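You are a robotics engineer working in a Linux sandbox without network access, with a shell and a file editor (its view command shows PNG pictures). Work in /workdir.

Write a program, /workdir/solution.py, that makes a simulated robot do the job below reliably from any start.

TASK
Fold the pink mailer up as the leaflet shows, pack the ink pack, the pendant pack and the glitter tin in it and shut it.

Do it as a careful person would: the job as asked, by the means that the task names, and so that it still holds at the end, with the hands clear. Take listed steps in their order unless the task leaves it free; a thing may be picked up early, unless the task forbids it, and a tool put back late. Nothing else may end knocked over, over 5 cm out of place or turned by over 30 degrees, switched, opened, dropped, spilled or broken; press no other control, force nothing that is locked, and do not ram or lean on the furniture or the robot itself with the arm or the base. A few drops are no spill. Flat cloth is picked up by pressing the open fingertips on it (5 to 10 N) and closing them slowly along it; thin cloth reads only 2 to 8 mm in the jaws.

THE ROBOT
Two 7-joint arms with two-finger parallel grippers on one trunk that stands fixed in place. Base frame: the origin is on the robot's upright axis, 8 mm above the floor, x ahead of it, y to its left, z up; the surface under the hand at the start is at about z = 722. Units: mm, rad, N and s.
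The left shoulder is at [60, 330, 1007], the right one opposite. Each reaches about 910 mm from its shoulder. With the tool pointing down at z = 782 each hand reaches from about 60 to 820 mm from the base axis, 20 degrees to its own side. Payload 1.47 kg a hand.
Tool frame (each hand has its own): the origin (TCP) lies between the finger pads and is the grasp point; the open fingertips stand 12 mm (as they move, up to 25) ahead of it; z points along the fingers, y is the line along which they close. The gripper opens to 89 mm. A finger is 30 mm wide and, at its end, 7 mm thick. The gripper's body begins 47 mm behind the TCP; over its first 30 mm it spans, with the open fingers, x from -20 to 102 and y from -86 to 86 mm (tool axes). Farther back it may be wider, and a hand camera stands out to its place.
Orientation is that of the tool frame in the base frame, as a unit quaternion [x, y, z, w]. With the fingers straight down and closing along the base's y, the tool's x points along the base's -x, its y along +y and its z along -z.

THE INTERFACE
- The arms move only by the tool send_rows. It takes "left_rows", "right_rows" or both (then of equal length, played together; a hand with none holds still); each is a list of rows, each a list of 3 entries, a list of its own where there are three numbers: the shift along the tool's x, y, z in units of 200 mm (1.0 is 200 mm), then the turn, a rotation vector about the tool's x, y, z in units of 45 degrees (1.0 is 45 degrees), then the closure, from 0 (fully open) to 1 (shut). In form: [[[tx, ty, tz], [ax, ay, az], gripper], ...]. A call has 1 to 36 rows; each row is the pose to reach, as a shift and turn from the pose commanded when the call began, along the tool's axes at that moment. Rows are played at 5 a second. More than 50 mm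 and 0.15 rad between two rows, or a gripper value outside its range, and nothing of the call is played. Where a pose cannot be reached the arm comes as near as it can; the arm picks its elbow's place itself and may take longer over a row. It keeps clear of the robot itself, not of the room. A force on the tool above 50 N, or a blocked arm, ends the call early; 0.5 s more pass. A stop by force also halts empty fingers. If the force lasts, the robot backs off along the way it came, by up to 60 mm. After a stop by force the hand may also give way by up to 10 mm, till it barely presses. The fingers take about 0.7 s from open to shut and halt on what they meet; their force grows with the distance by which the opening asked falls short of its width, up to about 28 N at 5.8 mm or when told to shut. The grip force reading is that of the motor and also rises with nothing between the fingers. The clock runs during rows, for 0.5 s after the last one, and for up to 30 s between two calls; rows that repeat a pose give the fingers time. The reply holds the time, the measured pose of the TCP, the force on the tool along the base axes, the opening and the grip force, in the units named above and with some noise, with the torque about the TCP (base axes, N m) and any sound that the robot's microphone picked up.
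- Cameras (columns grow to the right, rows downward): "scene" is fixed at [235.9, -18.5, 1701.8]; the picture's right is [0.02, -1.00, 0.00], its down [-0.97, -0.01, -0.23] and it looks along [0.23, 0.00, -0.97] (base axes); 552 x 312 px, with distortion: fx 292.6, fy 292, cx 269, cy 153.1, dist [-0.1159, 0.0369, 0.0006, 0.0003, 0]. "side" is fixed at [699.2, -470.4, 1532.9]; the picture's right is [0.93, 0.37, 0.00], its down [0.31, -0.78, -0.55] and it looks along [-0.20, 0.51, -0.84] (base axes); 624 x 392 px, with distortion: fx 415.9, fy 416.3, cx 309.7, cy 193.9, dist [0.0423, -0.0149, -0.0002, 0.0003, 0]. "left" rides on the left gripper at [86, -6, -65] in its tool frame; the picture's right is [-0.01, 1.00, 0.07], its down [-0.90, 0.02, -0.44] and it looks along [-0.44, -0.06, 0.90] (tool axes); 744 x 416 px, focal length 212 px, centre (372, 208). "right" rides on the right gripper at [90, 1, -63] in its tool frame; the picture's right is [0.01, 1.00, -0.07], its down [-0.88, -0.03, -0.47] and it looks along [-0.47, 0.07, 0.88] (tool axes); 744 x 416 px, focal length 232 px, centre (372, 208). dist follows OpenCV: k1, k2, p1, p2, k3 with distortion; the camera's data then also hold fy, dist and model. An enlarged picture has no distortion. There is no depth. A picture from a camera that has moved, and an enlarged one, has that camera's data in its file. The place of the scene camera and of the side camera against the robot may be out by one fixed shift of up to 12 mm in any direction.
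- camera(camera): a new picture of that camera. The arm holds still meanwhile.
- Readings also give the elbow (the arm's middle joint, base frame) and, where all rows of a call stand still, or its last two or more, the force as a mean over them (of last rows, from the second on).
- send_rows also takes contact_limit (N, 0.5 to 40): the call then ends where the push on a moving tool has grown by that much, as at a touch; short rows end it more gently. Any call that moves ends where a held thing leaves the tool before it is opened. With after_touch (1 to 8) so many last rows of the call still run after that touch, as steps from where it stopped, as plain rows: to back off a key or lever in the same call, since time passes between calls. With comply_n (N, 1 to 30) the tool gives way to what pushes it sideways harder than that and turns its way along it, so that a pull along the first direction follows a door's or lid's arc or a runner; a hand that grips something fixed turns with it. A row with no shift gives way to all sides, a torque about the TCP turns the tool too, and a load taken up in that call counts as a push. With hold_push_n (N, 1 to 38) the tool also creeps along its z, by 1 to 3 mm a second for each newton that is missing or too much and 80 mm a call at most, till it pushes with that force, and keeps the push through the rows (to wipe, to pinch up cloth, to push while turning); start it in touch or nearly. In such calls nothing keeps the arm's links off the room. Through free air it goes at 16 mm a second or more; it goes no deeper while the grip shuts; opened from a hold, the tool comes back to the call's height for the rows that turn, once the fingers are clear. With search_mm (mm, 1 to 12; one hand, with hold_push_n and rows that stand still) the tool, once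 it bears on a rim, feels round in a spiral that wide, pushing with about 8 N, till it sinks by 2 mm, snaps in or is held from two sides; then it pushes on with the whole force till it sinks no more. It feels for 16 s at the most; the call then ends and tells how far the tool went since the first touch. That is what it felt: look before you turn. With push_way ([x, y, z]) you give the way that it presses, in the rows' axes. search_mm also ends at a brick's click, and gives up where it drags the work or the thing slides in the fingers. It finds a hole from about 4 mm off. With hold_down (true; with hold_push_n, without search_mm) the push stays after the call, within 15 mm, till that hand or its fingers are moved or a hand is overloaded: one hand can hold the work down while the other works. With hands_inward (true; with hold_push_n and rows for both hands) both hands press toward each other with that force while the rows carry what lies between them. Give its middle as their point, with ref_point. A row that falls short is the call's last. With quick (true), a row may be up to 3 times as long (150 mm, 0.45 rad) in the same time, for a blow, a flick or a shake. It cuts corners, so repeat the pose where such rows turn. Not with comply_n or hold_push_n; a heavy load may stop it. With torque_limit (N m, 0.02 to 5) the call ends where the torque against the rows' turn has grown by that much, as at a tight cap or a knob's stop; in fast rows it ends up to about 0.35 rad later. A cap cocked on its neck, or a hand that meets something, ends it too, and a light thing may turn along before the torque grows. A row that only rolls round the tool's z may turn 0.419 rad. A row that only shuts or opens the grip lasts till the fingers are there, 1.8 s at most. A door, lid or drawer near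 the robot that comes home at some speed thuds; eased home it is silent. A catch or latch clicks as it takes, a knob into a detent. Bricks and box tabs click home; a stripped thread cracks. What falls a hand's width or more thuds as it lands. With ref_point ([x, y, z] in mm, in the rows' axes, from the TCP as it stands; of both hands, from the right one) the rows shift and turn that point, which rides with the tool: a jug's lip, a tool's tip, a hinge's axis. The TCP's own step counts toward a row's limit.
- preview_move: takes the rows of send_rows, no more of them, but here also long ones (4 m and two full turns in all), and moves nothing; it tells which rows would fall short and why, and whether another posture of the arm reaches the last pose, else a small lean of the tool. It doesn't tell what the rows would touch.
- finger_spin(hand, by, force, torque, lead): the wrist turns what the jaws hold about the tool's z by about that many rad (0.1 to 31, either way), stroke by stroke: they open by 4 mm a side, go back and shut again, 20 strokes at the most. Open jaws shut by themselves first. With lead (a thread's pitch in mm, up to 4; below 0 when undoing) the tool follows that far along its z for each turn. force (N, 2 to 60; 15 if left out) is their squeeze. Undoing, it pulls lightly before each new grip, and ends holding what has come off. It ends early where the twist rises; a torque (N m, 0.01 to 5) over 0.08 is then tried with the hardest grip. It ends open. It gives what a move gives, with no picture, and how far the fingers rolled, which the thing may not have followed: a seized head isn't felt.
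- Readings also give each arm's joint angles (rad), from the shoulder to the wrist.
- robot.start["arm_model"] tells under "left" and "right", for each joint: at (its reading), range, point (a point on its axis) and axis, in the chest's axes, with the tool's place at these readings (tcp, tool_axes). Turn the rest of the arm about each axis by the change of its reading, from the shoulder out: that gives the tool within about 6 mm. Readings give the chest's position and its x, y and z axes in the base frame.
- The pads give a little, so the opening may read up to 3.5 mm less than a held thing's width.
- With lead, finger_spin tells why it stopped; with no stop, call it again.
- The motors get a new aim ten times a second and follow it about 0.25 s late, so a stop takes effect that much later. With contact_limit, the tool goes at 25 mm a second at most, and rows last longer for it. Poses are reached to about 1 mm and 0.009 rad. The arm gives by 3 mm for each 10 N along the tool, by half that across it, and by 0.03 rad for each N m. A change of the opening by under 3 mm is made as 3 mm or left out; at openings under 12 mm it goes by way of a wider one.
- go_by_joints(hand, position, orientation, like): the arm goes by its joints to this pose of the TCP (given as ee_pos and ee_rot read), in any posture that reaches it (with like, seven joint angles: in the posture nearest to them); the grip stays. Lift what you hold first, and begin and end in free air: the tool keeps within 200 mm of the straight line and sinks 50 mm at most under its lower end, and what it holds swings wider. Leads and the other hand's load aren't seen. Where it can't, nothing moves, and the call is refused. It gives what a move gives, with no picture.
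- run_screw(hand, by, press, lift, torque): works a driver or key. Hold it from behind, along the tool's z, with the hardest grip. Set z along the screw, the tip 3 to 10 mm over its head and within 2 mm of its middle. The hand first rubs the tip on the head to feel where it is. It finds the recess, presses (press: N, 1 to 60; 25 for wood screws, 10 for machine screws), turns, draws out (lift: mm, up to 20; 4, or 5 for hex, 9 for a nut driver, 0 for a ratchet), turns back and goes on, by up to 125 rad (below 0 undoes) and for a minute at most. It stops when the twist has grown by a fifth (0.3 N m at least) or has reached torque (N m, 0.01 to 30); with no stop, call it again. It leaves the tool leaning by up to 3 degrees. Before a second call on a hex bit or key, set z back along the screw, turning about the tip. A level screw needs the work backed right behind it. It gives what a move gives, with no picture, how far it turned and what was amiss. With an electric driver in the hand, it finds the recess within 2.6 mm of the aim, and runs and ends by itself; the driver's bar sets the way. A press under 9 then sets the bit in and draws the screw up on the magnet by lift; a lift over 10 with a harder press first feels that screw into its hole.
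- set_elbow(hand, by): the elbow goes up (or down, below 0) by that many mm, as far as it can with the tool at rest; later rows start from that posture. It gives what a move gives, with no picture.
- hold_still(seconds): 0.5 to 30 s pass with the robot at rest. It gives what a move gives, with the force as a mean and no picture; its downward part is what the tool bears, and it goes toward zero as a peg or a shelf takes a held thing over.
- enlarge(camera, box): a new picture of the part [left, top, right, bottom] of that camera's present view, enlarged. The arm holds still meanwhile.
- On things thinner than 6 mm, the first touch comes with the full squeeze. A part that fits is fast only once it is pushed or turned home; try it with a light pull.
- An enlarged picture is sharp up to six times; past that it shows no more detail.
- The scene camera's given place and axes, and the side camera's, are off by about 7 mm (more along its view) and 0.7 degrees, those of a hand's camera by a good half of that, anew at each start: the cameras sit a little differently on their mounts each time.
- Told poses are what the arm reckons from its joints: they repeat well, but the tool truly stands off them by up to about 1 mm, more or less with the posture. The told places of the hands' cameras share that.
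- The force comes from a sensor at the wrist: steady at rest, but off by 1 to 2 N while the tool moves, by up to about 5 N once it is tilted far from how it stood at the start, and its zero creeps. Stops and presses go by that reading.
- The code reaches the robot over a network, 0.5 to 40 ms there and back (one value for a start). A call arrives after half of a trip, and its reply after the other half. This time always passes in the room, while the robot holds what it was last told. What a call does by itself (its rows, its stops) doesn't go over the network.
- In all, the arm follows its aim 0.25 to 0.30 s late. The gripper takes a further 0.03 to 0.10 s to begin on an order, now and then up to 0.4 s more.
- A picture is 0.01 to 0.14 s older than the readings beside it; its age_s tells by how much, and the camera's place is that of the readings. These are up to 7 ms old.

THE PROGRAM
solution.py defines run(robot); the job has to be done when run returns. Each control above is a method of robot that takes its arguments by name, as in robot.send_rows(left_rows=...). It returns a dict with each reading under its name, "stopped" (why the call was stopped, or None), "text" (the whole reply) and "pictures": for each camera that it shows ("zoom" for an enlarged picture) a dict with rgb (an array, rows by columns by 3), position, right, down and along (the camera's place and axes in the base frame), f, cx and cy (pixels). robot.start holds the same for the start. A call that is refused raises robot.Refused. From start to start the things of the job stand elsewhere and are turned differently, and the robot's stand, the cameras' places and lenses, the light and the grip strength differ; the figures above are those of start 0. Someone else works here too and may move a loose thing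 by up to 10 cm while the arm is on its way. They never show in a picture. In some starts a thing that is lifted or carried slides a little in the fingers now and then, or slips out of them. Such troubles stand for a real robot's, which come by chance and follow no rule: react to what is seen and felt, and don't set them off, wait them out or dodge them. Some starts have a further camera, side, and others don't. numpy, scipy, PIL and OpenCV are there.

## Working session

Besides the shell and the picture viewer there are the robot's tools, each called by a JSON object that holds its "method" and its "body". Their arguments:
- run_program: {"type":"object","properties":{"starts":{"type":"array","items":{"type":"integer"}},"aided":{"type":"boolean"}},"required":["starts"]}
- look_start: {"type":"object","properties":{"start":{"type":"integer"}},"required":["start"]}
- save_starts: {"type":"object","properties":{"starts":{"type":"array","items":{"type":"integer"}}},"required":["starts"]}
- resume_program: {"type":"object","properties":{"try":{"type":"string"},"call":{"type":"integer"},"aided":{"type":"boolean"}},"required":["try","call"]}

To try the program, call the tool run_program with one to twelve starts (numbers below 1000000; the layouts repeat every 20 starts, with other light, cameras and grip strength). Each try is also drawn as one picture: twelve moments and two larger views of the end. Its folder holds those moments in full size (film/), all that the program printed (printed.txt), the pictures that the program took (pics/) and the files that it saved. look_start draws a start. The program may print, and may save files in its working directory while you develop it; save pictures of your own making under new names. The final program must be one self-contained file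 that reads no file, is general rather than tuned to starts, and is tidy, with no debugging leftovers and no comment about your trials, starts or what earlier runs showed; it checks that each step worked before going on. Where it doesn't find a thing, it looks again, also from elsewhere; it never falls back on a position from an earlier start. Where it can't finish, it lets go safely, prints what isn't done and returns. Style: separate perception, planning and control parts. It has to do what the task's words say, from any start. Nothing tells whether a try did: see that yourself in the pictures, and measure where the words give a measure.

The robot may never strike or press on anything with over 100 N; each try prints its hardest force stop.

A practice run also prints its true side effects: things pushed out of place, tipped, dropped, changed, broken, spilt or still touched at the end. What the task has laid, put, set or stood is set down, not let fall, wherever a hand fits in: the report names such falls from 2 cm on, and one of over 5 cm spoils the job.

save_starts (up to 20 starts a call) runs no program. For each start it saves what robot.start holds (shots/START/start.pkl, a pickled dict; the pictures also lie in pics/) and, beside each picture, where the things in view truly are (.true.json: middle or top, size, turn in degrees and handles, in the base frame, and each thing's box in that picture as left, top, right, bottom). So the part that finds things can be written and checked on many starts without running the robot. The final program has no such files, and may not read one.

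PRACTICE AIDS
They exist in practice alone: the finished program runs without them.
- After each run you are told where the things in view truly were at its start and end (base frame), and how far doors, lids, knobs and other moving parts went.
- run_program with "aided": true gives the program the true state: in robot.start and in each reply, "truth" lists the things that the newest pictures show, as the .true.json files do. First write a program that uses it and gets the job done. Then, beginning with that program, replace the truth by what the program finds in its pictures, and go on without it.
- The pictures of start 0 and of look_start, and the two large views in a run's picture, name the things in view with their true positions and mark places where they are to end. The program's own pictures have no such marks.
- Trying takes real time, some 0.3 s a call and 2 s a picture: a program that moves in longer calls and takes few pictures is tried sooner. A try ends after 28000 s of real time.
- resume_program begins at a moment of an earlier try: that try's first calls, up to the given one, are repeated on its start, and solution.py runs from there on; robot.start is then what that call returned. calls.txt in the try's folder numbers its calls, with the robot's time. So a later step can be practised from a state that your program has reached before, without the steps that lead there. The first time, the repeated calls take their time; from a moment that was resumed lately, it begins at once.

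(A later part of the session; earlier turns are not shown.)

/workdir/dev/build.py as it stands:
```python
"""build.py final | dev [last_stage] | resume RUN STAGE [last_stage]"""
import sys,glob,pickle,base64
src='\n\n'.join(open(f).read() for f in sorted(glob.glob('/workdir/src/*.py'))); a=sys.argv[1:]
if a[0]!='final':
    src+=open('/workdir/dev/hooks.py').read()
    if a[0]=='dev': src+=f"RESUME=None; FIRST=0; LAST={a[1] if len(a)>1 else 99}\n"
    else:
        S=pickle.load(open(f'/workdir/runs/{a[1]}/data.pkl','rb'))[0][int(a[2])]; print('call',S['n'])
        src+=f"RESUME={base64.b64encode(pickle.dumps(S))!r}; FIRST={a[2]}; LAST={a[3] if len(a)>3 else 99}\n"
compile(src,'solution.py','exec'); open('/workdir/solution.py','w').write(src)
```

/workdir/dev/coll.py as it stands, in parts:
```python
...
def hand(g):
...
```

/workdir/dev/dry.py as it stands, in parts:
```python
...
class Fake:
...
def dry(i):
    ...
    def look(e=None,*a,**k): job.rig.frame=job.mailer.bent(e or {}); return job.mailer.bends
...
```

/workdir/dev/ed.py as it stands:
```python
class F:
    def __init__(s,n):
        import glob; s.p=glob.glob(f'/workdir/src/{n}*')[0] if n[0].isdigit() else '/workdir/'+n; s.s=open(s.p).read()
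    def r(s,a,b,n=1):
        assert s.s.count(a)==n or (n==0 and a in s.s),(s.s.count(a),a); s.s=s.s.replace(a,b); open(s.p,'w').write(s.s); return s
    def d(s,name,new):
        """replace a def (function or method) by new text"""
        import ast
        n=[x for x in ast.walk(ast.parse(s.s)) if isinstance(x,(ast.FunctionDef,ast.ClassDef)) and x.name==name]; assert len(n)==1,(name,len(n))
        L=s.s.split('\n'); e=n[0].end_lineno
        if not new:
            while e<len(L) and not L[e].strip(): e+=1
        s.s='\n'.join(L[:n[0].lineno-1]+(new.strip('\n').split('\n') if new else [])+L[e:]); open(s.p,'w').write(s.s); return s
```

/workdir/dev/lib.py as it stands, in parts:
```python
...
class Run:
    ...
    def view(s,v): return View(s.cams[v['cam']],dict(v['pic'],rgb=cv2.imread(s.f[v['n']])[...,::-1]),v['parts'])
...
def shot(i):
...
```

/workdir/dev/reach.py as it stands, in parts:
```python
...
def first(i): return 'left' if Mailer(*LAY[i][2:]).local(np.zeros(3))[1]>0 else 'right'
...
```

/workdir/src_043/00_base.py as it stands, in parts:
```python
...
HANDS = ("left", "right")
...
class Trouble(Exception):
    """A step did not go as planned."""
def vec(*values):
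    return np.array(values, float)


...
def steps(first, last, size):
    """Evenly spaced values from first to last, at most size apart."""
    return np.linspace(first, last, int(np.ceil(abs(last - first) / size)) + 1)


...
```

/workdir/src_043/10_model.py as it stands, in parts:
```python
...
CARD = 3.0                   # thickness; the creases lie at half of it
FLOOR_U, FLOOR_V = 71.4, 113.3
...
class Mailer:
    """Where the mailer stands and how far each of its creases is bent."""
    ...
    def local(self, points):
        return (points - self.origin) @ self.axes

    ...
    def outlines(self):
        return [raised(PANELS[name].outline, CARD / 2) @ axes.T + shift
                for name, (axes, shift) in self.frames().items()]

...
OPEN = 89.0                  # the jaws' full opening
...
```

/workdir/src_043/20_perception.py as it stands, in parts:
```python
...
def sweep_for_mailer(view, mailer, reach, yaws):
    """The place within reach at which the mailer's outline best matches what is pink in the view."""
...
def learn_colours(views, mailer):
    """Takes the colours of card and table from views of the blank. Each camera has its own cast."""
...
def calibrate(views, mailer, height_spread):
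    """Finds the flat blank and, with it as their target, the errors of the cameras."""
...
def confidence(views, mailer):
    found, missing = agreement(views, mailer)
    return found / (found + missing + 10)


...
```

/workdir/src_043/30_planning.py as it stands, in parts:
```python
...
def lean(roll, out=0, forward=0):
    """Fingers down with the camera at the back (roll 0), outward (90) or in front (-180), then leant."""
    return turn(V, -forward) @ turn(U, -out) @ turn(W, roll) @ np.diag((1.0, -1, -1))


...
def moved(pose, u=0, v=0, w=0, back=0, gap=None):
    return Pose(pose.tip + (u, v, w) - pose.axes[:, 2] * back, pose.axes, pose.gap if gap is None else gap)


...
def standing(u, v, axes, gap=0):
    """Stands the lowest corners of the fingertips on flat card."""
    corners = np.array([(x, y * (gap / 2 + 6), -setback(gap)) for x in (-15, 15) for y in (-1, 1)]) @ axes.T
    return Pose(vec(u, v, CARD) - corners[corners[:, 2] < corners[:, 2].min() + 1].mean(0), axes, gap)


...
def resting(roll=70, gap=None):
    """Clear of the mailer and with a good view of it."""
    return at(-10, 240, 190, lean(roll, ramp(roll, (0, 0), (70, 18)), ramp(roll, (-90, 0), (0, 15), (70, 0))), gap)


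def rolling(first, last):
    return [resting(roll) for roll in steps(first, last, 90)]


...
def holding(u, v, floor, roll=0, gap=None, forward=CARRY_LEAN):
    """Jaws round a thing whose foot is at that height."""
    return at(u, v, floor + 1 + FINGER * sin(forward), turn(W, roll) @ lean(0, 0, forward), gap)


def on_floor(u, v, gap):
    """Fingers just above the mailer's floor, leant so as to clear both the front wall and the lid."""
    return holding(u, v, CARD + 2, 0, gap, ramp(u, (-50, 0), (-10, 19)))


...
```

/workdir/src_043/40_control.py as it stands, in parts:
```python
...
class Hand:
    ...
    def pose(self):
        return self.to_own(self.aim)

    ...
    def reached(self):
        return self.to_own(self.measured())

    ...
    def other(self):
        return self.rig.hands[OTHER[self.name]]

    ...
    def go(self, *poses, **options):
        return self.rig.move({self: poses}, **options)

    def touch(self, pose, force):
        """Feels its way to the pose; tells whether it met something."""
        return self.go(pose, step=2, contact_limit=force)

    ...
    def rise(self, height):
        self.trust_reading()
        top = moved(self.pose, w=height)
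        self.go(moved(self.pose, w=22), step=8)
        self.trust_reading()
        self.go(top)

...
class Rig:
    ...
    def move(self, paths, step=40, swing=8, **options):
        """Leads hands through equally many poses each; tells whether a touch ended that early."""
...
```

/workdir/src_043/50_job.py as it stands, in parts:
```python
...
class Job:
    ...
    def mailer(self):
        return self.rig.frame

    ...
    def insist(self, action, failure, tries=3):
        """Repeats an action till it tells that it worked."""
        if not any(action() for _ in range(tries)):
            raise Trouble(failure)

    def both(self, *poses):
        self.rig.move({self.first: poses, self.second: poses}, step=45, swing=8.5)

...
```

```bash
cd /workdir; cat > /tmp/e.py <<'EOF'
exec(open('/workdir/dev/ed.py').read())
F('30').r("return holding(u, v, CARD + 2, 0, gap,","return holding(u, v, CARD + 4, 0, gap,")
j=F('50')
j.d('survey','''
    def survey(self):
        views = self.find_blank()
        if self.mailer.local(np.zeros(3))[1] < 0:
            self.first, self.second = self.second, self.first
        probe, holder = standing(15, 20, lean(90)), self.first
        self.rig.move({holder.other: rolling(0, -180), holder: [moved(probe, w=w) for w in (150, 80, 25)]}, 45, 8.5)
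        if not holder.touch(moved(probe, w=-20), 4):
            raise Trouble("the table is not where the cameras show it")
        height = holder.reached.tip[2] - CARD
        self.rig.frame = calibrate(views, Mailer(self.mailer.origin + W * height, self.mailer.yaw), 0.05)
        holder.rise(40)

    def find_blank(self):
        """Gives views of the blank from several places; looks again if it doesn't show or is moved meanwhile."""
        self.rig.frame = Mailer((self.first.aim.tip + self.second.aim.tip) / 2 - W * 270, 0)
        for roll in (-120, 0, 0):
            views = [self.view(name) for name in self.cameras]
            self.glimpse_blank(views[0])
            before = self.mailer
            self.both(*(moved(pose, w=50) for pose in rolling(roll, 0)))
            views += [self.view(name) for name in HANDS]
            self.both(resting())
            views += [self.view(name) for name in self.cameras]
            if self.glimpse_blank(views[5]) and self.mailer.is_near(before):
                views.append(self.view("scene", np.vstack(self.mailer.outlines())))
                learn_colours(views[3:6], self.mailer)
                found = calibrate(views, self.mailer, 30)
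                if confidence(views, found) > 0.4:
                    self.rig.frame = found
                    return views
        raise Trouble("the cameras don't show the blank")

    def glimpse_blank(self, view):
        score, seen = sweep_for_mailer(view, self.mailer, 300, steps(-60, 60, 2))
        if score > 0.1:
            self.rig.frame = seen
        return score > 0.1
''')
F('10').r('''    def frames(self):''','''    def is_near(self, other):
        return np.linalg.norm(self.origin - other.origin) < 16 and abs(self.yaw - other.yaw) < 5

    def frames(self):''')
j.r('''        hand.go(moved(hand.pose, w=120 - hand.pose.tip[2]), resting(0, OPEN))
''','''        u, _, w = hand.pose.tip
        hand.go(moved(hand.pose, w=(OVER_WINGS if u > FLOOR_U else 120) - w), resting(0, OPEN))
''')
j.r('''        hand.go(*(holding(*turning, 120, angle, OPEN) for angle in steps(0, roll, 60)),
''','''        hand.go(holding(*turning, OVER_WINGS, 0, OPEN), *(holding(*turning, 120, angle) for angle in steps(0, roll, 60)),
''')
F('30').r('''LOOKOUTS =''','''OVER_WINGS = 170             # and this high if its jaws are open
LOOKOUTS =''')
j.r('''    @staticmethod
    def set_in(hand, thing):''','''    def set_in(self, hand, thing):''')
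j.r('''                hand.go(on_floor(-50, v, None), *[on_floor(-50, v, 24)] * 3, on_floor(-10, v, 24), step=6)
''','''                hand.go(on_floor(-51, v, None), *[on_floor(-51, v, 24)] * 3, step=6)
                self.insist(lambda: self.push_back(hand, v), f"the {thing.name} does not slide to the back")
''')
j.r('''        return is_held

''','''        return is_held

    def push_back(self, hand, v):
        """Tells whether the fingers got to the end of the push, as they don't if the mailer slides along."""
        hand.go(on_floor(-10, v, 24), step=6)
        self.look()
        return hand.reached.tip[0] > -15

''')
EOF
python3 /tmp/e.py; cd dev; python3 dry.py c 3; cat > /tmp/g.py <<'EOF'
from lib import *
for i in range(20):
    st,vs,T,M=shot(i); t=time.time()
    g=(vec(*st['left_ee_pos'])+st['right_ee_pos'])/2-W*295
    s,m=sweep_for_mailer(vs[0],Mailer(g,0),300,steps(-60,60,2)); print(i,'%.2f'%s,(m.origin-M.origin).round(),m.yaw-M.yaw,'%.1fs'%(time.time()-t),end=' | ')
EOF
PYTHONPATH=. python3 /tmp/g.py
```

```text
245 calls 505.7 s left
attempt:168 r knuck:FW
attempt:206 l knuck:LLW
start_roll:300 l cam:LLW
lock_first_side:278 r knuck:L knuck:RLW
finish_roll:303 l cam:LLW
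pinch_side_wall:319 l knuck:LFE
finish_roll:310 l body:LFE
lock_first_side:281 r knuck:L knuck:RLW
pinch_side_wall:319 r knuck:RFE
finish_roll:310 r body:RFE
set_in:413 r knuck:RIW knuck:RWT
set_in:413 l body:FW knuck:LIW knuck:LWT
set_in:415 l knuck:LIW knuck:LWT
slide_mailer:71 l knuck:FW knuck:LFE knuck:LIW knuck:LOW knuck:LWT
bend_flap:448 r body:RLW knuck:RLW
bend_flap:449 r body:RLW knuck:RLW
sweep_wing:457 r knuck:RLW
pinch_wing:472 r body:RLW knuck:RLW
pinch_wing:473 r body:RLW knuck:RLW
square_wing:465 r body:RLW knuck:RLW
square_wing:466 r knuck:RLW
bend_lid_flaps:439 l cam:TF
sweep_wing:457 l knuck:LLW
pinch_wing:472 l knuck:LLW
pinch_wing:473 l knuck:LLW
shut_lid:487 l knuck:L knuck:LLW
shut_lid:493 l knuck:L knuck:LLW
shut_lid:493 r body:L body:TF cam:L cam:RLW cam:TF knuck:TF
shut_lid:494 l knuck:LOW knuck:LWT
shut_lid:496 r body:L body:TF brk:L brk:TF cam:L cam:RLW cam:TF knuck:L knuck:TF
shut_lid:497 r block:L block:TF body:L body:TF brk:L brk:TF cam:L cam:RLW cam:TF knuck:L knuck:TF
shut_lid:498 r body:L body:TF brk:L brk:TF cam:L cam:RLW cam:TF knuck:L knuck:TFTraceback (most recent call last):
  File "/tmp/g.py", line 1, in <module>
    from lib import *
  File "/workdir/dev/lib.py", line 3, in <module>
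    for _f in sorted(glob.glob('/workdir/src/*.py')): exec(compile(open(_f).read(),_f,'exec'))
                                                      ~~~~^^^^^^^^^^^^^^^^^^^^^^^^^^^^^^^^^^^^
  File "/workdir/src/00_base.py", line 12, in <module>
    import cv2
ModuleNotFoundError: No module named 'cv2'
```

```bash
cd /workdir; sed -i 's/on_floor(-51/on_floor(-50/g' src/50_job.py; cd dev; python3 dry.py c 3 | grep set_in; cp /tmp/g.py g.py; python3 g.py
```

```text
set_in:413 r knuck:RIW knuck:RWT
set_in:413 l body:FW knuck:LIW knuck:LWT
set_in:415 l knuck:LIW knuck:LWT
0 0.25 [6. 9. 6.] 1.0 0.2s | 1 0.42 [  0. -26.  23.] 0.0 0.2s | 2 0.31 [-1. -4. 19.] 0.0 0.2s | 3 0.36 [  2. -10.  31.] 1.0 0.2s | 4 0.42 [-12.  -6.  25.] 1.0 0.2s | 5 0.32 [ 12.  -3. -12.] 1.0 0.2s | 6 0.32 [  6.  14. -21.] 0.0 0.2s | 7 0.37 [  2.  12. -37.] 0.0 0.2s | 8 0.35 [  4. -11.  39.] -1.0 0.2s | 9 0.50 [-10. -18. -24.] -1.0 0.2s | 10 0.47 [-15.   9.   8.] 0.0 0.1s | 11 0.53 [ 2. -6. -2.] 1.0 0.2s | 12 0.21 [-52.  16. -14.] 13.0 0.2s | 13 0.43 [  8.  19. -12.] -1.0 0.2s | 14 0.34 [ -4.  -6. -14.] 1.0 0.2s | 15 0.41 [ 7.  9. 30.] 1.0 0.2s | 16 0.37 [-13.   4.  44.] -1.0 0.2s | 17 0.33 [ -5.   4. -10.] 0.0 0.2s | 18 0.26 [ 11.   2. -13.] 0.0 0.2s | 19 0.39 [-13. -10.  23.] 0.0 0.2s | 
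```

```bash
cd /workdir; cat > /tmp/e.py <<'EOF'
exec(open('/workdir/dev/ed.py').read())
j=F('50')
j.r('''        for roll in (-120, 0, 0):
''','''        for attempt in range(3):
            if attempt:
                self.both(*(moved(pose, w=50) for pose in rolling(70, -120)))
''')
j.r("rolling(roll, 0)))","rolling(-120, 0)))")
F('dev/dry.py').r("lib.calibrate=lambda *a:M","lib.calibrate=lambda *a:M; lib.confidence=lambda *a:1")
EOF
python3 /tmp/e.py; (cd dev; python3 dry.py c 3 | head -2); python3 dev/build.py dev
```

```text
245 calls 505.7 s left
attempt:170 r knuck:FW
```

{"method": "run_program", "body": {"starts": [41,43,51,52,53,54,56,57,58,59,45,55], "aided": true}}

```text
start 41: the program ran to its end; ended at 554 s after 419 calls; force stops 0; side effects: none; picture: runs/046_start41/film.png
truly, at the start (base frame, mm): pink mailer middle [401.0, -6.0, 729.0], turned -96.0 degrees; ink pack middle [584.0, -274.0, 737.0], turned 99.0 degrees; pink mailer inside top [405.0, -6.0, 731.0], turned -96.0 degrees; pendant pack middle [732.0, 191.0, 736.0], turned 12.0 degrees; glitter tin middle [573.0, 238.0, 736.0], turned -98.0 degrees; pink mailer right back ear middle [489.0, -159.0, 729.0], turned to 0.0 degrees (shut 90.0, open 0.0); pink mailer right wall top middle [381.0, -190.0, 729.0], turned to 0.0 degrees (shut 90.0, open 0.0); pink mailer right outer wall middle [385.0, -153.0, 729.0], turned to 0.0 degrees (shut 90.0, open 0.0); pink mailer right inner wall middle [377.0, -226.0, 729.0], turned to 0.0 degrees (shut 90.0, open 0.0); pink mailer right lid wing middle [597.0, -156.0, 729.0], turned to 0.0 degrees (shut 90.0, open 0.0); pink mailer left inner wall middle [424.0, 214.0, 729.0], turned to 0.0 degrees (shut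 90.0, open 0.0); pink mailer back wall middle [506.0, -17.0, 729.0], turned to -0.0 degrees (shut 90.0, open 0.0); pink mailer right front ear middle [282.0, -136.0, 729.0], turned to -0.0 degrees (shut 90.0, open 0.0); pink mailer left wall top middle [420.0, 178.0, 729.0], turned to 0.0 degrees (shut 90.0, open 0.0); pink mailer left outer wall middle [417.0, 141.0, 729.0], turned to 0.0 degrees (shut 90.0, open 0.0); pink mailer left back ear middle [520.0, 124.0, 729.0], turned to 0.0 degrees (shut 90.0, open 0.0)
truly, at the end (base frame, mm): pink mailer middle [436.0, -17.0, 729.0], turned -93.0 degrees; ink pack middle [430.0, -54.0, 740.0], turned 176.0 degrees; pink mailer inside top [440.0, -17.0, 731.0], turned -93.0 degrees; pendant pack middle [470.0, 16.0, 739.0], turned -3.0 degrees; glitter tin middle [408.0, 21.0, 739.0], turned -41.0 degrees; pink mailer right wall top middle [430.0, -127.0, 798.0], turned to 89.4 degrees (shut 90.0, open 0.0); pink mailer left wall top middle [443.0, 93.0, 797.0], turned to 91.8 degrees (shut 90.0, open 0.0); pink mailer right outer wall middle [430.0, -130.0, 764.0], turned to 89.6 degrees (shut 90.0, open 0.0); pink mailer left outer wall middle [443.0, 97.0, 764.0], turned to 89.6 degrees (shut 90.0, open 0.0); pink mailer right inner wall middle [430.0, -123.0, 764.0], turned to 90.0 degrees (shut 90.0, open 0.0); pink mailer right lid wing middle [430.0, -115.0, 770.0], turned to 98.8 degrees (shut 90.0, open 0.0); pink mailer right front ear middle [391.0, -124.0, 763.0], turned to 89.6 degrees (shut 90.0, open 0.0); pink mailer right back ear middle [468.0, -129.0, 762.0], turned to 89.6 degrees (shut 90.0, open 0.0); pink mailer left front ear middle [404.0, 96.0, 763.0], turned to 89.6 degrees (shut 90.0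, open 0.0); pink mailer left inner wall middle [443.0, 90.0, 764.0], turned to 87.6 degrees (shut 90.0, open 0.0); pink mailer left lid wing middle [442.0, 82.0, 770.0], turned to 97.5 degrees (shut 90.0, open 0.0)
truly, parts that move: pink mailer right back ear turns from 90 (shut) to 0 (open) degrees: 0 at the start, -9.3 to 91.8 on the way, 89.6 at the end; pink mailer right wall top turns from 90 (shut) to 0 (open) degrees: 0 at the start, 0 to 91.7 on the way, 89.4 at the end; pink mailer right outer wall turns from 90 (shut) to 0 (open) degrees: 0 at the start, 0 to 90.4 on the way, 89.6 at the end; pink mailer right inner wall turns from 90 (shut) to 0 (open) degrees: 0 at the start, 0 to 107.1 on the way, 90 at the end; pink mailer right lid wing turns from 90 (shut) to 0 (open) degrees: 0 at the start, 0 to 166.4 on the way, 98.8 at the end; pink mailer left inner wall turns from 90 (shut) to 0 (open) degrees: 0 at the start, 0 to 109.4 on the way, 87.6 at the end; pink mailer back wall turns from 90 (shut) to 0 (open) degrees: -0 at the start, -0 to 142.4 on the way, 91.1 at the end; pink mailer right front ear turns from 90 (shut) to 0 (open) degrees: -0 at the start, -13.6 to 90 on the way, 89.6 at the end
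The mailer is folded, packed and shut.

start 43: the program ran to its end; ended at 559 s after 413 calls; force stops 0; side effects: none; picture: runs/046_start43/film.png
truly, at the start (base frame, mm): pink mailer middle [425.0, 29.0, 731.0], turned -85.0 degrees; ink pack middle [694.0, -254.0, 738.0], turned 84.0 degrees; pink mailer inside top [429.0, 29.0, 733.0], turned -85.0 degrees; pendant pack middle [714.0, 266.0, 738.0], turned 150.0 degrees; glitter tin middle [537.0, 246.0, 738.0], turned -78.0 degrees; pink mailer left inner wall middle [404.0, 250.0, 731.0], turned to 0.0 degrees (shut 90.0, open 0.0); pink mailer left wall top middle [407.0, 213.0, 731.0], turned to 0.0 degrees (shut 90.0, open 0.0); pink mailer left outer wall middle [411.0, 176.0, 731.0], turned to 0.0 degrees (shut 90.0, open 0.0); pink mailer left back ear middle [515.0, 181.0, 731.0], turned to 0.0 degrees (shut 90.0, open 0.0); pink mailer left front ear middle [307.0, 161.0, 731.0], turned to -0.0 degrees (shut 90.0, open 0.0); pink mailer right front ear middle [334.0, -123.0, 731.0], turned to -0.0 degrees (shut 90.0, open 0.0); pink mailer right outer wall middle [438.0, -118.0, 731.0], turned to 0.0 degrees (shut 90.0, open 0.0); pink mailer right wall top middle [442.0, -155.0, 731.0], turned to 0.0 degrees (shut 90.0, open 0.0); pink mailer left lid wing middle [623.0, 176.0, 731.0], turned to 0.0 degrees (shut 90.0, open 0.0); pink mailer front wall middle [320.0, 19.0, 731.0], turned to 0.0 degrees (shut 90.0, open 0.0); pink mailer right inner wall middle [445.0, -192.0, 731.0], turned to 0.0 degrees (shut 90.0, open 0.0)
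truly, at the end (base frame, mm): pink mailer middle [461.0, 38.0, 731.0], turned -86.0 degrees; ink pack middle [458.0, 3.0, 741.0], turned -176.0 degrees; pink mailer inside top [465.0, 39.0, 733.0], turned -86.0 degrees; pendant pack middle [488.0, 74.0, 741.0], turned 94.0 degrees; glitter tin middle [431.0, 73.0, 741.0], turned -15.0 degrees; pink mailer left wall top middle [454.0, 148.0, 799.0], turned to 90.2 degrees (shut 90.0, open 0.0); pink mailer right wall top middle [468.0, -72.0, 799.0], turned to 90.9 degrees (shut 90.0, open 0.0); pink mailer left outer wall middle [454.0, 152.0, 765.0], turned to 89.6 degrees (shut 90.0, open 0.0); pink mailer left inner wall middle [454.0, 145.0, 766.0], turned to 89.2 degrees (shut 90.0, open 0.0); pink mailer right outer wall middle [468.0, -75.0, 765.0], turned to 89.6 degrees (shut 90.0, open 0.0); pink mailer left lid wing middle [454.0, 136.0, 771.0], turned to 99.4 degrees (shut 90.0, open 0.0); pink mailer left front ear middle [415.0, 146.0, 764.0], turned to 89.6 degrees (shut 90.0, open 0.0); pink mailer left back ear middle [492.0, 151.0, 763.0], turned to 89.6 degrees (shut 90.0, open 0.0); pink mailer right front ear middle [428.0, -74.0, 764.0], turned to 89.6 degrees (shut 90.0, open 0.0); pink mailer right inner wall middle [468.0, -68.0, 765.0], turned to 88.5 degrees (shut 90.0, open 0.0); pink mailer right lid wing middle [466.0, -59.0, 771.0], turned to 99.9 degrees (shut 90.0, open 0.0)
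truly, parts that move: pink mailer left inner wall turns from 90 (shut) to 0 (open) degrees: 0 at the start, 0 to 109 on the way, 89.2 at the end; pink mailer left wall top turns from 90 (shut) to 0 (open) degrees: 0 at the start, 0 to 94.5 on the way, 90.2 at the end; pink mailer left outer wall turns from 90 (shut) to 0 (open) degrees: 0 at the start, 0 to 90.4 on the way, 89.6 at the end; pink mailer left back ear turns from 90 (shut) to 0 (open) degrees: 0 at the start, -9.1 to 91.8 on the way, 89.6 at the end; pink mailer left front ear turns from 90 (shut) to 0 (open) degrees: -0 at the start, -14.8 to 90 on the way, 89.6 at the end; pink mailer right front ear turns from 90 (shut) to 0 (open) degrees: -0 at the start, -14.8 to 90 on the way, 89.6 at the end; pink mailer right outer wall turns from 90 (shut) to 0 (open) degrees: 0 at the start, 0 to 90.4 on the way, 89.6 at the end; pink mailer right wall top turns from 90 (shut) to 0 (open) degrees: 0 at the start, -0.2 to 94 on the way, 90.9 at the end
The mailer is folded, packed and shut.

start 51: the program ran to its end; ended at 560 s after 413 calls; force stops 0; side effects: none; picture: runs/046_start51/film.png
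truly, at the start (base frame, mm): pink mailer middle [370.0, 21.0, 723.0], turned -93.0 degrees; ink pack middle [719.0, -190.0, 730.0], turned 85.0 degrees; pink mailer inside top [374.0, 21.0, 724.0], turned -93.0 degrees; pendant pack middle [710.0, 154.0, 729.0], turned 166.0 degrees; glitter tin middle [582.0, 200.0, 730.0], turned -140.0 degrees; pink mailer right back ear middle [467.0, -126.0, 723.0], turned to 0.0 degrees (shut 90.0, open 0.0); pink mailer right wall top middle [361.0, -164.0, 723.0], turned to 0.0 degrees (shut 90.0, open 0.0); pink mailer right outer wall middle [363.0, -127.0, 723.0], turned to 0.0 degrees (shut 90.0, open 0.0); pink mailer right inner wall middle [360.0, -201.0, 723.0], turned to 0.0 degrees (shut 90.0, open 0.0); pink mailer right lid wing middle [575.0, -116.0, 723.0], turned to 0.0 degrees (shut 90.0, open 0.0); pink mailer left inner wall middle [379.0, 242.0, 723.0], turned to 0.0 degrees (shut 90.0, open 0.0); pink mailer left back ear middle [480.0, 159.0, 723.0], turned to 0.0 degrees (shut 90.0, open 0.0); pink mailer left wall top middle [378.0, 206.0, 723.0], turned to 0.0 degrees (shut 90.0, open 0.0); pink mailer left outer wall middle [376.0, 168.0, 723.0], turned to 0.0 degrees (shut 90.0, open 0.0); pink mailer back wall middle [475.0, 16.0, 723.0], turned to -0.0 degrees (shut 90.0, open 0.0); pink mailer right front ear middle [259.0, -117.0, 723.0], turned to -0.0 degrees (shut 90.0, open 0.0)
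truly, at the end (base frame, mm): pink mailer middle [405.0, 16.0, 723.0], turned -94.0 degrees; ink pack middle [397.0, -21.0, 733.0], turned -4.0 degrees; pink mailer inside top [409.0, 15.0, 724.0], turned -94.0 degrees; pendant pack middle [434.0, 48.0, 732.0], turned 87.0 degrees; glitter tin middle [379.0, 53.0, 733.0], turned -143.0 degrees; pink mailer right wall top middle [398.0, -94.0, 791.0], turned to 89.7 degrees (shut 90.0, open 0.0); pink mailer left wall top middle [412.0, 126.0, 791.0], turned to 92.7 degrees (shut 90.0, open 0.0); pink mailer right outer wall middle [397.0, -98.0, 757.0], turned to 89.6 degrees (shut 90.0, open 0.0); pink mailer right inner wall middle [398.0, -91.0, 757.0], turned to 89.7 degrees (shut 90.0, open 0.0); pink mailer left outer wall middle [412.0, 129.0, 757.0], turned to 89.6 degrees (shut 90.0, open 0.0); pink mailer right lid wing middle [398.0, -82.0, 763.0], turned to 98.6 degrees (shut 90.0, open 0.0); pink mailer right back ear middle [436.0, -97.0, 755.0], turned to 89.6 degrees (shut 90.0, open 0.0); pink mailer right front ear middle [358.0, -92.0, 756.0], turned to 89.6 degrees (shut 90.0, open 0.0); pink mailer left front ear middle [373.0, 128.0, 756.0], turned to 89.6 degrees (shut 90.0, open 0.0); pink mailer left inner wall middle [412.0, 122.0, 757.0], turned to 86.7 degrees (shut 90.0, open 0.0); pink mailer left lid wing middle [411.0, 115.0, 763.0], turned to 96.2 degrees (shut 90.0, open 0.0)
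truly, parts that move: pink mailer right back ear turns from 90 (shut) to 0 (open) degrees: 0 at the start, -11.3 to 91.6 on the way, 89.6 at the end; pink mailer right wall top turns from 90 (shut) to 0 (open) degrees: 0 at the start, 0 to 92.5 on the way, 89.7 at the end; pink mailer right outer wall turns from 90 (shut) to 0 (open) degrees: 0 at the start, 0 to 90.4 on the way, 89.6 at the end; pink mailer right inner wall turns from 90 (shut) to 0 (open) degrees: 0 at the start, 0 to 109.6 on the way, 89.7 at the end; pink mailer right lid wing turns from 90 (shut) to 0 (open) degrees: 0 at the start, 0 to 166.2 on the way, 98.6 at the end; pink mailer left inner wall turns from 90 (shut) to 0 (open) degrees: 0 at the start, 0 to 109.1 on the way, 86.7 at the end; pink mailer left back ear turns from 90 (shut) to 0 (open) degrees: 0 at the start, -11.3 to 91.6 on the way, 89.6 at the end; pink mailer left wall top turns from 90 (shut) to 0 (open) degrees: 0 at the start, -0.2 to 93.8 on the way, 92.7 at the end
The mailer is folded, packed and shut.

start 52: the program ran to its end; ended at 14 s after 14 calls; force stops 0; side effects: none; picture: runs/046_start52/film.png
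truly, at the start (base frame, mm): pink mailer middle [407.0, 116.0, 737.0], turned -109.0 degrees; ink pack middle [611.0, -226.0, 744.0], turned 167.0 degrees; pink mailer inside top [411.0, 114.0, 738.0], turned -109.0 degrees; pendant pack middle [766.0, 129.0, 744.0], turned -89.0 degrees; glitter tin middle [607.0, 272.0, 743.0], turned -94.0 degrees; pink mailer left inner wall middle [481.0, 325.0, 737.0], turned to 0.0 degrees (shut 90.0, open 0.0); pink mailer left wall top middle [469.0, 290.0, 737.0], turned to 0.0 degrees (shut 90.0, open 0.0); pink mailer left outer wall middle [456.0, 255.0, 737.0], turned to 0.0 degrees (shut 90.0, open 0.0); pink mailer left back ear middle [553.0, 215.0, 737.0], turned to 0.0 degrees (shut 90.0, open 0.0); pink mailer left front ear middle [356.0, 285.0, 737.0], turned to -0.0 degrees (shut 90.0, open 0.0); pink mailer left lid wing middle [649.0, 166.0, 737.0], turned to 0.0 degrees (shut 90.0, open 0.0); pink mailer right lid wing middle [564.0, -75.0, 737.0], turned to 0.0 degrees (shut 90.0, open 0.0); pink mailer right back ear middle [458.0, -53.0, 737.0], turned to 0.0 degrees (shut 90.0, open 0.0); pink mailer back wall middle [507.0, 81.0, 737.0], turned to -0.0 degrees (shut 90.0, open 0.0); pink mailer front wall middle [308.0, 151.0, 737.0], turned to 0.0 degrees (shut 90.0, open 0.0); pink mailer lid middle [605.0, 46.0, 737.0], turned to -0.0 degrees (shut 90.0, open 0.0)
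truly, at the end (base frame, mm): pink mailer middle [407.0, 116.0, 737.0], turned -109.0 degrees; ink pack middle [611.0, -226.0, 744.0], turned 167.0 degrees; pink mailer inside top [411.0, 114.0, 738.0], turned -109.0 degrees; pendant pack middle [766.0, 129.0, 744.0], turned -89.0 degrees; glitter tin middle [607.0, 272.0, 743.0], turned -94.0 degrees; pink mailer left inner wall middle [481.0, 325.0, 737.0], turned to 0.0 degrees (shut 90.0, open 0.0); pink mailer right inner wall middle [334.0, -93.0, 737.0], turned to 0.0 degrees (shut 90.0, open 0.0); pink mailer left wall top middle [469.0, 290.0, 737.0], turned to 0.0 degrees (shut 90.0, open 0.0); pink mailer right wall top middle [346.0, -59.0, 737.0], turned to 0.0 degrees (shut 90.0, open 0.0); pink mailer left outer wall middle [456.0, 255.0, 737.0], turned to 0.0 degrees (shut 90.0, open 0.0); pink mailer right outer wall middle [358.0, -23.0, 737.0], turned to 0.0 degrees (shut 90.0, open 0.0); pink mailer left front ear middle [356.0, 285.0, 737.0], turned to -0.0 degrees (shut 90.0, open 0.0); pink mailer right front ear middle [262.0, 16.0, 737.0], turned to -0.0 degrees (shut 90.0, open 0.0); pink mailer left back ear middle [553.0, 215.0, 737.0], turned to 0.0 degrees (shut 90.0, open 0.0); pink mailer right back ear middle [458.0, -53.0, 737.0], turned to 0.0 degrees (shut 90.0, open 0.0); pink mailer front wall middle [308.0, 151.0, 737.0], turned to 0.0 degrees (shut 90.0, open 0.0)
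truly, parts that move: pink mailer left inner wall turns from 90 (shut) to 0 (open) degrees: 0 at the start, 0 to 0 on the way, 0 at the end; pink mailer left wall top turns from 90 (shut) to 0 (open) degrees: 0 at the start, 0 to 0 on the way, 0 at the end; pink mailer left outer wall turns from 90 (shut) to 0 (open) degrees: 0 at the start, 0 to 0 on the way, 0 at the end; pink mailer left back ear turns from 90 (shut) to 0 (open) degrees: 0 at the start, 0 to 0 on the way, 0 at the end; pink mailer left front ear turns from 90 (shut) to 0 (open) degrees: -0 at the start, -0 to -0 on the way, -0 at the end; pink mailer left lid wing turns from 90 (shut) to 0 (open) degrees: 0 at the start, 0 to 0 on the way, 0 at the end; pink mailer right lid wing turns from 90 (shut) to 0 (open) degrees: 0 at the start, 0 to 0 on the way, 0 at the end; pink mailer right back ear turns from 90 (shut) to 0 (open) degrees: 0 at the start, 0 to 0 on the way, 0 at the end
Stopped while finding the blank: left hand out of reach, approached as far as the arm can: row 1 (row 1: joint 7 at its end (1 is at the shoulder); short by 0.0 mm and 0.052 rad).
Not done: finding the blank, raising the front wall, creasing the back wall, raising the back wall, folding the ears in, raising the side walls, locking the first side wall, locking the second side wall, packing the things, bending the flap and the wings, shutting the lid

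start 53: the program ran to its end; ended at 544 s after 412 calls; force stops 0; side effects: none; picture: runs/046_start53/film.png
truly, at the start (base frame, mm): pink mailer middle [475.0, -31.0, 737.0], turned -79.0 degrees; ink pack middle [670.0, -209.0, 744.0], turned -164.0 degrees; pink mailer inside top [479.0, -30.0, 738.0], turned -79.0 degrees; pendant pack middle [688.0, 220.0, 744.0], turned -32.0 degrees; glitter tin middle [581.0, 197.0, 743.0], turned -97.0 degrees; pink mailer right inner wall middle [516.0, -249.0, 737.0], turned to 0.0 degrees (shut 90.0, open 0.0); pink mailer right wall top middle [509.0, -213.0, 737.0], turned to 0.0 degrees (shut 90.0, open 0.0); pink mailer right back ear middle [604.0, -152.0, 737.0], turned to 0.0 degrees (shut 90.0, open 0.0); pink mailer right outer wall middle [502.0, -176.0, 737.0], turned to 0.0 degrees (shut 90.0, open 0.0); pink mailer left inner wall middle [435.0, 187.0, 737.0], turned to 0.0 degrees (shut 90.0, open 0.0); pink mailer left wall top middle [441.0, 151.0, 737.0], turned to 0.0 degrees (shut 90.0, open 0.0); pink mailer left outer wall middle [448.0, 114.0, 737.0], turned to 0.0 degrees (shut 90.0, open 0.0); pink mailer left front ear middle [347.0, 90.0, 737.0], turned to -0.0 degrees (shut 90.0, open 0.0); pink mailer left back ear middle [552.0, 128.0, 737.0], turned to 0.0 degrees (shut 90.0, open 0.0); pink mailer right lid wing middle [706.0, -118.0, 737.0], turned to 0.0 degrees (shut 90.0, open 0.0); pink mailer right front ear middle [399.0, -190.0, 737.0], turned to -0.0 degrees (shut 90.0, open 0.0)
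truly, at the end (base frame, mm): pink mailer middle [464.0, -27.0, 737.0], turned -86.0 degrees; ink pack middle [461.0, -63.0, 747.0], turned -176.0 degrees; pink mailer inside top [468.0, -27.0, 738.0], turned -86.0 degrees; pendant pack middle [490.0, 11.0, 747.0], turned 4.0 degrees; glitter tin middle [433.0, 9.0, 746.0], turned -63.0 degrees; pink mailer left wall top middle [457.0, 83.0, 805.0], turned to 87.1 degrees (shut 90.0, open 0.0); pink mailer right wall top middle [471.0, -137.0, 805.0], turned to 91.4 degrees (shut 90.0, open 0.0); pink mailer left outer wall middle [456.0, 86.0, 771.0], turned to 89.6 degrees (shut 90.0, open 0.0); pink mailer left inner wall middle [457.0, 79.0, 772.0], turned to 92.3 degrees (shut 90.0, open 0.0); pink mailer left lid wing middle [457.0, 71.0, 777.0], turned to 98.2 degrees (shut 90.0, open 0.0); pink mailer right outer wall middle [472.0, -140.0, 771.0], turned to 89.6 degrees (shut 90.0, open 0.0); pink mailer left front ear middle [417.0, 80.0, 770.0], turned to 89.6 degrees (shut 90.0, open 0.0); pink mailer left back ear middle [495.0, 85.0, 769.0], turned to 89.6 degrees (shut 90.0, open 0.0); pink mailer right front ear middle [432.0, -140.0, 770.0], turned to 89.6 degrees (shut 90.0, open 0.0); pink mailer right inner wall middle [471.0, -133.0, 771.0], turned to 88.0 degrees (shut 90.0, open 0.0); pink mailer right lid wing middle [470.0, -124.0, 777.0], turned to 100.1 degrees (shut 90.0, open 0.0)
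truly, parts that move: pink mailer right inner wall turns from 90 (shut) to 0 (open) degrees: 0 at the start, 0 to 108.6 on the way, 88 at the end; pink mailer right wall top turns from 90 (shut) to 0 (open) degrees: 0 at the start, -0.2 to 95.6 on the way, 91.4 at the end; pink mailer right back ear turns from 90 (shut) to 0 (open) degrees: 0 at the start, -10.5 to 90.8 on the way, 89.6 at the end; pink mailer right outer wall turns from 90 (shut) to 0 (open) degrees: 0 at the start, -0.1 to 90.4 on the way, 89.6 at the end; pink mailer left inner wall turns from 90 (shut) to 0 (open) degrees: 0 at the start, 0 to 109 on the way, 92.3 at the end; pink mailer left wall top turns from 90 (shut) to 0 (open) degrees: 0 at the start, 0 to 89 on the way, 87.1 at the end; pink mailer left outer wall turns from 90 (shut) to 0 (open) degrees: 0 at the start, 0 to 90.4 on the way, 89.6 at the end; pink mailer left front ear turns from 90 (shut) to 0 (open) degrees: -0 at the start, -8.5 to 90 on the way, 89.6 at the end
The mailer is folded, packed and shut.

start 54: the program ran to its end; ended at 331 s after 236 calls; force stops 0; side effects: none; picture: runs/046_start54/film.png
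truly, at the start (base frame, mm): pink mailer middle [390.0, 30.0, 728.0], turned -95.0 degrees; ink pack middle [608.0, -218.0, 735.0], turned -51.0 degrees; pink mailer inside top [394.0, 30.0, 729.0], turned -95.0 degrees; pendant pack middle [758.0, 180.0, 734.0], turned 107.0 degrees; glitter tin middle [527.0, 275.0, 735.0], turned -102.0 degrees; pink mailer left wall top middle [407.0, 214.0, 728.0], turned to 0.0 degrees (shut 90.0, open 0.0); pink mailer left inner wall middle [410.0, 251.0, 728.0], turned to 0.0 degrees (shut 90.0, open 0.0); pink mailer left back ear middle [507.0, 162.0, 728.0], turned to 0.0 degrees (shut 90.0, open 0.0); pink mailer left outer wall middle [403.0, 177.0, 728.0], turned to 0.0 degrees (shut 90.0, open 0.0); pink mailer left front ear middle [299.0, 181.0, 728.0], turned to -0.0 degrees (shut 90.0, open 0.0); pink mailer left lid wing middle [612.0, 138.0, 728.0], turned to 0.0 degrees (shut 90.0, open 0.0); pink mailer back wall middle [495.0, 20.0, 728.0], turned to -0.0 degrees (shut 90.0, open 0.0); pink mailer right outer wall middle [376.0, -117.0, 728.0], turned to 0.0 degrees (shut 90.0, open 0.0); pink mailer right wall top middle [372.0, -154.0, 728.0], turned to 0.0 degrees (shut 90.0, open 0.0); pink mailer right back ear middle [480.0, -121.0, 728.0], turned to 0.0 degrees (shut 90.0, open 0.0); pink mailer right inner wall middle [369.0, -191.0, 728.0], turned to 0.0 degrees (shut 90.0, open 0.0)
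truly, at the end (base frame, mm): pink mailer middle [400.0, 26.0, 728.0], turned -96.0 degrees; ink pack middle [608.0, -218.0, 735.0], turned -51.0 degrees; pink mailer inside top [404.0, 26.0, 729.0], turned -96.0 degrees; pendant pack middle [758.0, 180.0, 734.0], turned 107.0 degrees; glitter tin middle [527.0, 275.0, 735.0], turned -102.0 degrees; pink mailer left lid wing middle [488.0, 145.0, 867.0], turned to 0.0 degrees (shut 90.0, open 0.0); pink mailer tuck flap middle [477.0, 18.0, 966.0], turned to -0.0 degrees (shut 90.0, open 0.0); pink mailer left wall top middle [412.0, 136.0, 796.0], turned to 91.2 degrees (shut 90.0, open 0.0); pink mailer left front ear middle [373.0, 140.0, 761.0], turned to 89.6 degrees (shut 90.0, open 0.0); pink mailer left outer wall middle [412.0, 139.0, 762.0], turned to 89.6 degrees (shut 90.0, open 0.0); pink mailer left inner wall middle [412.0, 132.0, 762.0], turned to 88.2 degrees (shut 90.0, open 0.0); pink mailer lid middle [474.0, 18.0, 866.0], turned to -0.5 degrees (shut 90.0, open 0.0); pink mailer left back ear middle [451.0, 132.0, 761.0], turned to 89.6 degrees (shut 90.0, open 0.0); pink mailer right lid wing middle [460.0, -109.0, 867.0], turned to 1.3 degrees (shut 90.0, open 0.0); pink mailer front wall middle [329.0, 34.0, 761.0], turned to 89.1 degrees (shut 90.0, open 0.0); pink mailer back wall middle [472.0, 19.0, 762.0], turned to 89.1 degrees (shut 90.0, open 0.0)
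truly, parts that move: pink mailer left wall top turns from 90 (shut) to 0 (open) degrees: 0 at the start, -0.2 to 92.2 on the way, 91.2 at the end; pink mailer left inner wall turns from 90 (shut) to 0 (open) degrees: 0 at the start, 0 to 109.5 on the way, 88.2 at the end; pink mailer left back ear turns from 90 (shut) to 0 (open) degrees: 0 at the start, -11.5 to 90 on the way, 89.6 at the end; pink mailer left outer wall turns from 90 (shut) to 0 (open) degrees: 0 at the start, 0 to 90.4 on the way, 89.6 at the end; pink mailer left front ear turns from 90 (shut) to 0 (open) degrees: -0 at the start, -13.7 to 90 on the way, 89.6 at the end; pink mailer left lid wing turns from 90 (shut) to 0 (open) degrees: 0 at the start, 0 to 0 on the way, 0 at the end; pink mailer back wall turns from 90 (shut) to 0 (open) degrees: -0 at the start, -0 to 143.5 on the way, 89.1 at the end; pink mailer right outer wall turns from 90 (shut) to 0 (open) degrees: 0 at the start, 0 to 90.4 on the way, 89.6 at the end
Stopped while packing the things: it found no way there; nothing moved.
Not done: packing the things, bending the flap and the wings, shutting the lid

start 56: the program ran to its end; ended at 448 s after 319 calls; force stops 0; side effects: none; picture: runs/046_start56/film.png
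truly, at the start (base frame, mm): pink mailer middle [356.0, -7.0, 725.0], turned -91.0 degrees; ink pack middle [666.0, -235.0, 732.0], turned -160.0 degrees; pink mailer inside top [360.0, -7.0, 726.0], turned -91.0 degrees; pendant pack middle [704.0, 206.0, 732.0], turned 21.0 degrees; glitter tin middle [727.0, 114.0, 731.0], turned 80.0 degrees; pink mailer left back ear middle [463.0, 133.0, 725.0], turned to 0.0 degrees (shut 90.0, open 0.0); pink mailer left inner wall middle [360.0, 214.0, 725.0], turned to 0.0 degrees (shut 90.0, open 0.0); hardener bottle middle [661.0, -455.0, 799.0], turned -148.0 degrees; pink mailer left wall top middle [359.0, 178.0, 725.0], turned to 0.0 degrees (shut 90.0, open 0.0); pink mailer left outer wall middle [359.0, 140.0, 725.0], turned to 0.0 degrees (shut 90.0, open 0.0); pink mailer right lid wing middle [564.0, -139.0, 725.0], turned to 0.0 degrees (shut 90.0, open 0.0); resin bottle middle [785.0, -380.0, 799.0], turned 3.0 degrees; pink mailer left lid wing middle [569.0, 116.0, 725.0], turned to 0.0 degrees (shut 90.0, open 0.0); pink mailer right back ear middle [457.0, -152.0, 725.0], turned to 0.0 degrees (shut 90.0, open 0.0); pink mailer left front ear middle [254.0, 137.0, 725.0], turned to -0.0 degrees (shut 90.0, open 0.0); pink mailer back wall middle [461.0, -9.0, 725.0], turned to -0.0 degrees (shut 90.0, open 0.0)
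truly, at the end (base frame, mm): pink mailer middle [349.0, 68.0, 725.0], turned -140.0 degrees; ink pack middle [285.0, -213.0, 732.0], turned 42.0 degrees; pink mailer inside top [352.0, 65.0, 726.0], turned -140.0 degrees; pendant pack middle [704.0, 206.0, 732.0], turned 21.0 degrees; glitter tin middle [727.0, 114.0, 731.0], turned 80.0 degrees; pink mailer right lid wing middle [300.0, -72.0, 865.0], turned to -0.6 degrees (shut 90.0, open 0.0); pink mailer right inner wall middle [186.0, -68.0, 760.0], turned to 1.3 degrees (shut 90.0, open 0.0); pink mailer right back ear middle [282.0, -43.0, 759.0], turned to 66.6 degrees (shut 90.0, open 0.0); pink mailer right wall top middle [209.0, -50.0, 738.0], turned to 27.0 degrees (shut 90.0, open 0.0); pink mailer left lid wing middle [495.0, 93.0, 865.0], turned to 1.2 degrees (shut 90.0, open 0.0); pink mailer right outer wall middle [236.0, -26.0, 730.0], turned to 9.0 degrees (shut 90.0, open 0.0); pink mailer tuck flap middle [399.0, 9.0, 963.0], turned to -0.0 degrees (shut 90.0, open 0.0); pink mailer left wall top middle [433.0, 139.0, 793.0], turned to 90.3 degrees (shut 90.0, open 0.0); pink mailer right front ear middle [237.0, 25.0, 757.0], turned to 82.4 degrees (shut 90.0, open 0.0); pink mailer lid middle [397.0, 11.0, 863.0], turned to 0.3 degrees (shut 90.0, open 0.0); pink mailer left front ear middle [409.0, 169.0, 757.0], turned to 89.6 degrees (shut 90.0, open 0.0)
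truly, parts that move: pink mailer left back ear turns from 90 (shut) to 0 (open) degrees: 0 at the start, -10.4 to 90 on the way, 89.6 at the end; pink mailer left inner wall turns from 90 (shut) to 0 (open) degrees: 0 at the start, 0 to 109.1 on the way, 89.1 at the end; pink mailer left wall top turns from 90 (shut) to 0 (open) degrees: 0 at the start, 0 to 91.7 on the way, 90.3 at the end; pink mailer left outer wall turns from 90 (shut) to 0 (open) degrees: 0 at the start, 0 to 90.4 on the way, 89.6 at the end; pink mailer right lid wing turns from 90 (shut) to 0 (open) degrees: 0 at the start, -0.6 to 0 on the way, -0.6 at the end; pink mailer left lid wing turns from 90 (shut) to 0 (open) degrees: 0 at the start, 0 to 1.5 on the way, 1.2 at the end; pink mailer right back ear turns from 90 (shut) to 0 (open) degrees: 0 at the start, -10.4 to 82.9 on the way, 66.6 at the end; pink mailer left front ear turns from 90 (shut) to 0 (open) degrees: -0 at the start, -14.5 to 90 on the way, 89.6 at the end
Stopped while packing the things: right hand out of reach, approached as far as the arm can: row 1 (row 1: the arm would meet the robot's body; short by 2.0 mm and 0.07 rad).
Not done: packing the things, bending the flap and the wings, shutting the lid

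start 57: the program ran to its end; ended at 546 s after 410 calls; force stops 0; side effects: none; picture: runs/046_start57/film.png
truly, at the start (base frame, mm): pink mailer middle [429.0, -114.0, 733.0], turned -78.0 degrees; ink pack middle [609.0, -369.0, 740.0], turned -159.0 degrees; pink mailer inside top [432.0, -113.0, 734.0], turned -78.0 degrees; pendant pack middle [710.0, 153.0, 739.0], turned 107.0 degrees; glitter tin middle [482.0, 176.0, 740.0], turned 16.0 degrees; pink mailer left inner wall middle [384.0, 103.0, 733.0], turned to 0.0 degrees (shut 90.0, open 0.0); pink mailer right outer wall middle [458.0, -258.0, 733.0], turned to 0.0 degrees (shut 90.0, open 0.0); pink mailer left wall top middle [391.0, 67.0, 733.0], turned to 0.0 degrees (shut 90.0, open 0.0); pink mailer right front ear middle [355.0, -274.0, 733.0], turned to -0.0 degrees (shut 90.0, open 0.0); pink mailer right wall top middle [466.0, -295.0, 733.0], turned to 0.0 degrees (shut 90.0, open 0.0); pink mailer front wall middle [325.0, -135.0, 733.0], turned to 0.0 degrees (shut 90.0, open 0.0); pink mailer left back ear middle [502.0, 46.0, 733.0], turned to 0.0 degrees (shut 90.0, open 0.0); pink mailer left outer wall middle [399.0, 31.0, 733.0], turned to 0.0 degrees (shut 90.0, open 0.0); pink mailer right inner wall middle [473.0, -331.0, 733.0], turned to 0.0 degrees (shut 90.0, open 0.0); pink mailer right back ear middle [559.0, -233.0, 733.0], turned to 0.0 degrees (shut 90.0, open 0.0); pink mailer back wall middle [532.0, -93.0, 733.0], turned to -0.0 degrees (shut 90.0, open 0.0)
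truly, at the end (base frame, mm): pink mailer middle [461.0, -98.0, 733.0], turned -85.0 degrees; ink pack middle [458.0, -134.0, 743.0], turned -175.0 degrees; pink mailer inside top [465.0, -98.0, 734.0], turned -85.0 degrees; pendant pack middle [489.0, -60.0, 742.0], turned -175.0 degrees; glitter tin middle [429.0, -63.0, 743.0], turned 66.0 degrees; pink mailer left wall top middle [452.0, 12.0, 801.0], turned to 85.6 degrees (shut 90.0, open 0.0); pink mailer right wall top middle [471.0, -208.0, 801.0], turned to 92.4 degrees (shut 90.0, open 0.0); pink mailer left outer wall middle [452.0, 15.0, 767.0], turned to 89.6 degrees (shut 90.0, open 0.0); pink mailer left inner wall middle [453.0, 8.0, 768.0], turned to 93.8 degrees (shut 90.0, open 0.0); pink mailer left lid wing middle [453.0, -1.0, 773.0], turned to 99.0 degrees (shut 90.0, open 0.0); pink mailer right outer wall middle [471.0, -211.0, 767.0], turned to 89.6 degrees (shut 90.0, open 0.0); pink mailer left front ear middle [413.0, 8.0, 766.0], turned to 89.6 degrees (shut 90.0, open 0.0); pink mailer left back ear middle [490.0, 15.0, 765.0], turned to 89.6 degrees (shut 90.0, open 0.0); pink mailer right front ear middle [431.0, -211.0, 766.0], turned to 89.6 degrees (shut 90.0, open 0.0); pink mailer right inner wall middle [470.0, -204.0, 767.0], turned to 87.0 degrees (shut 90.0, open 0.0); pink mailer right lid wing middle [469.0, -197.0, 773.0], turned to 96.6 degrees (shut 90.0, open 0.0)
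truly, parts that move: pink mailer left inner wall turns from 90 (shut) to 0 (open) degrees: 0 at the start, 0 to 109.5 on the way, 93.8 at the end; pink mailer right outer wall turns from 90 (shut) to 0 (open) degrees: 0 at the start, 0 to 90.4 on the way, 89.6 at the end; pink mailer left wall top turns from 90 (shut) to 0 (open) degrees: 0 at the start, 0 to 87.2 on the way, 85.6 at the end; pink mailer right front ear turns from 90 (shut) to 0 (open) degrees: -0 at the start, -10.6 to 90 on the way, 89.6 at the end; pink mailer right wall top turns from 90 (shut) to 0 (open) degrees: 0 at the start, -0.2 to 96.3 on the way, 92.4 at the end; pink mailer front wall turns from 90 (shut) to 0 (open) degrees: 0 at the start, 0 to 140.9 on the way, 89.2 at the end; pink mailer left back ear turns from 90 (shut) to 0 (open) degrees: 0 at the start, -10 to 91.5 on the way, 89.6 at the end; pink mailer left outer wall turns from 90 (shut) to 0 (open) degrees: 0 at the start, 0 to 90.4 on the way, 89.6 at the end
The mailer is folded, packed and shut.

start 58: the program ran to its end; ended at 251 s after 183 calls; force stops 0; side effects: none; picture: runs/046_start58/film.png
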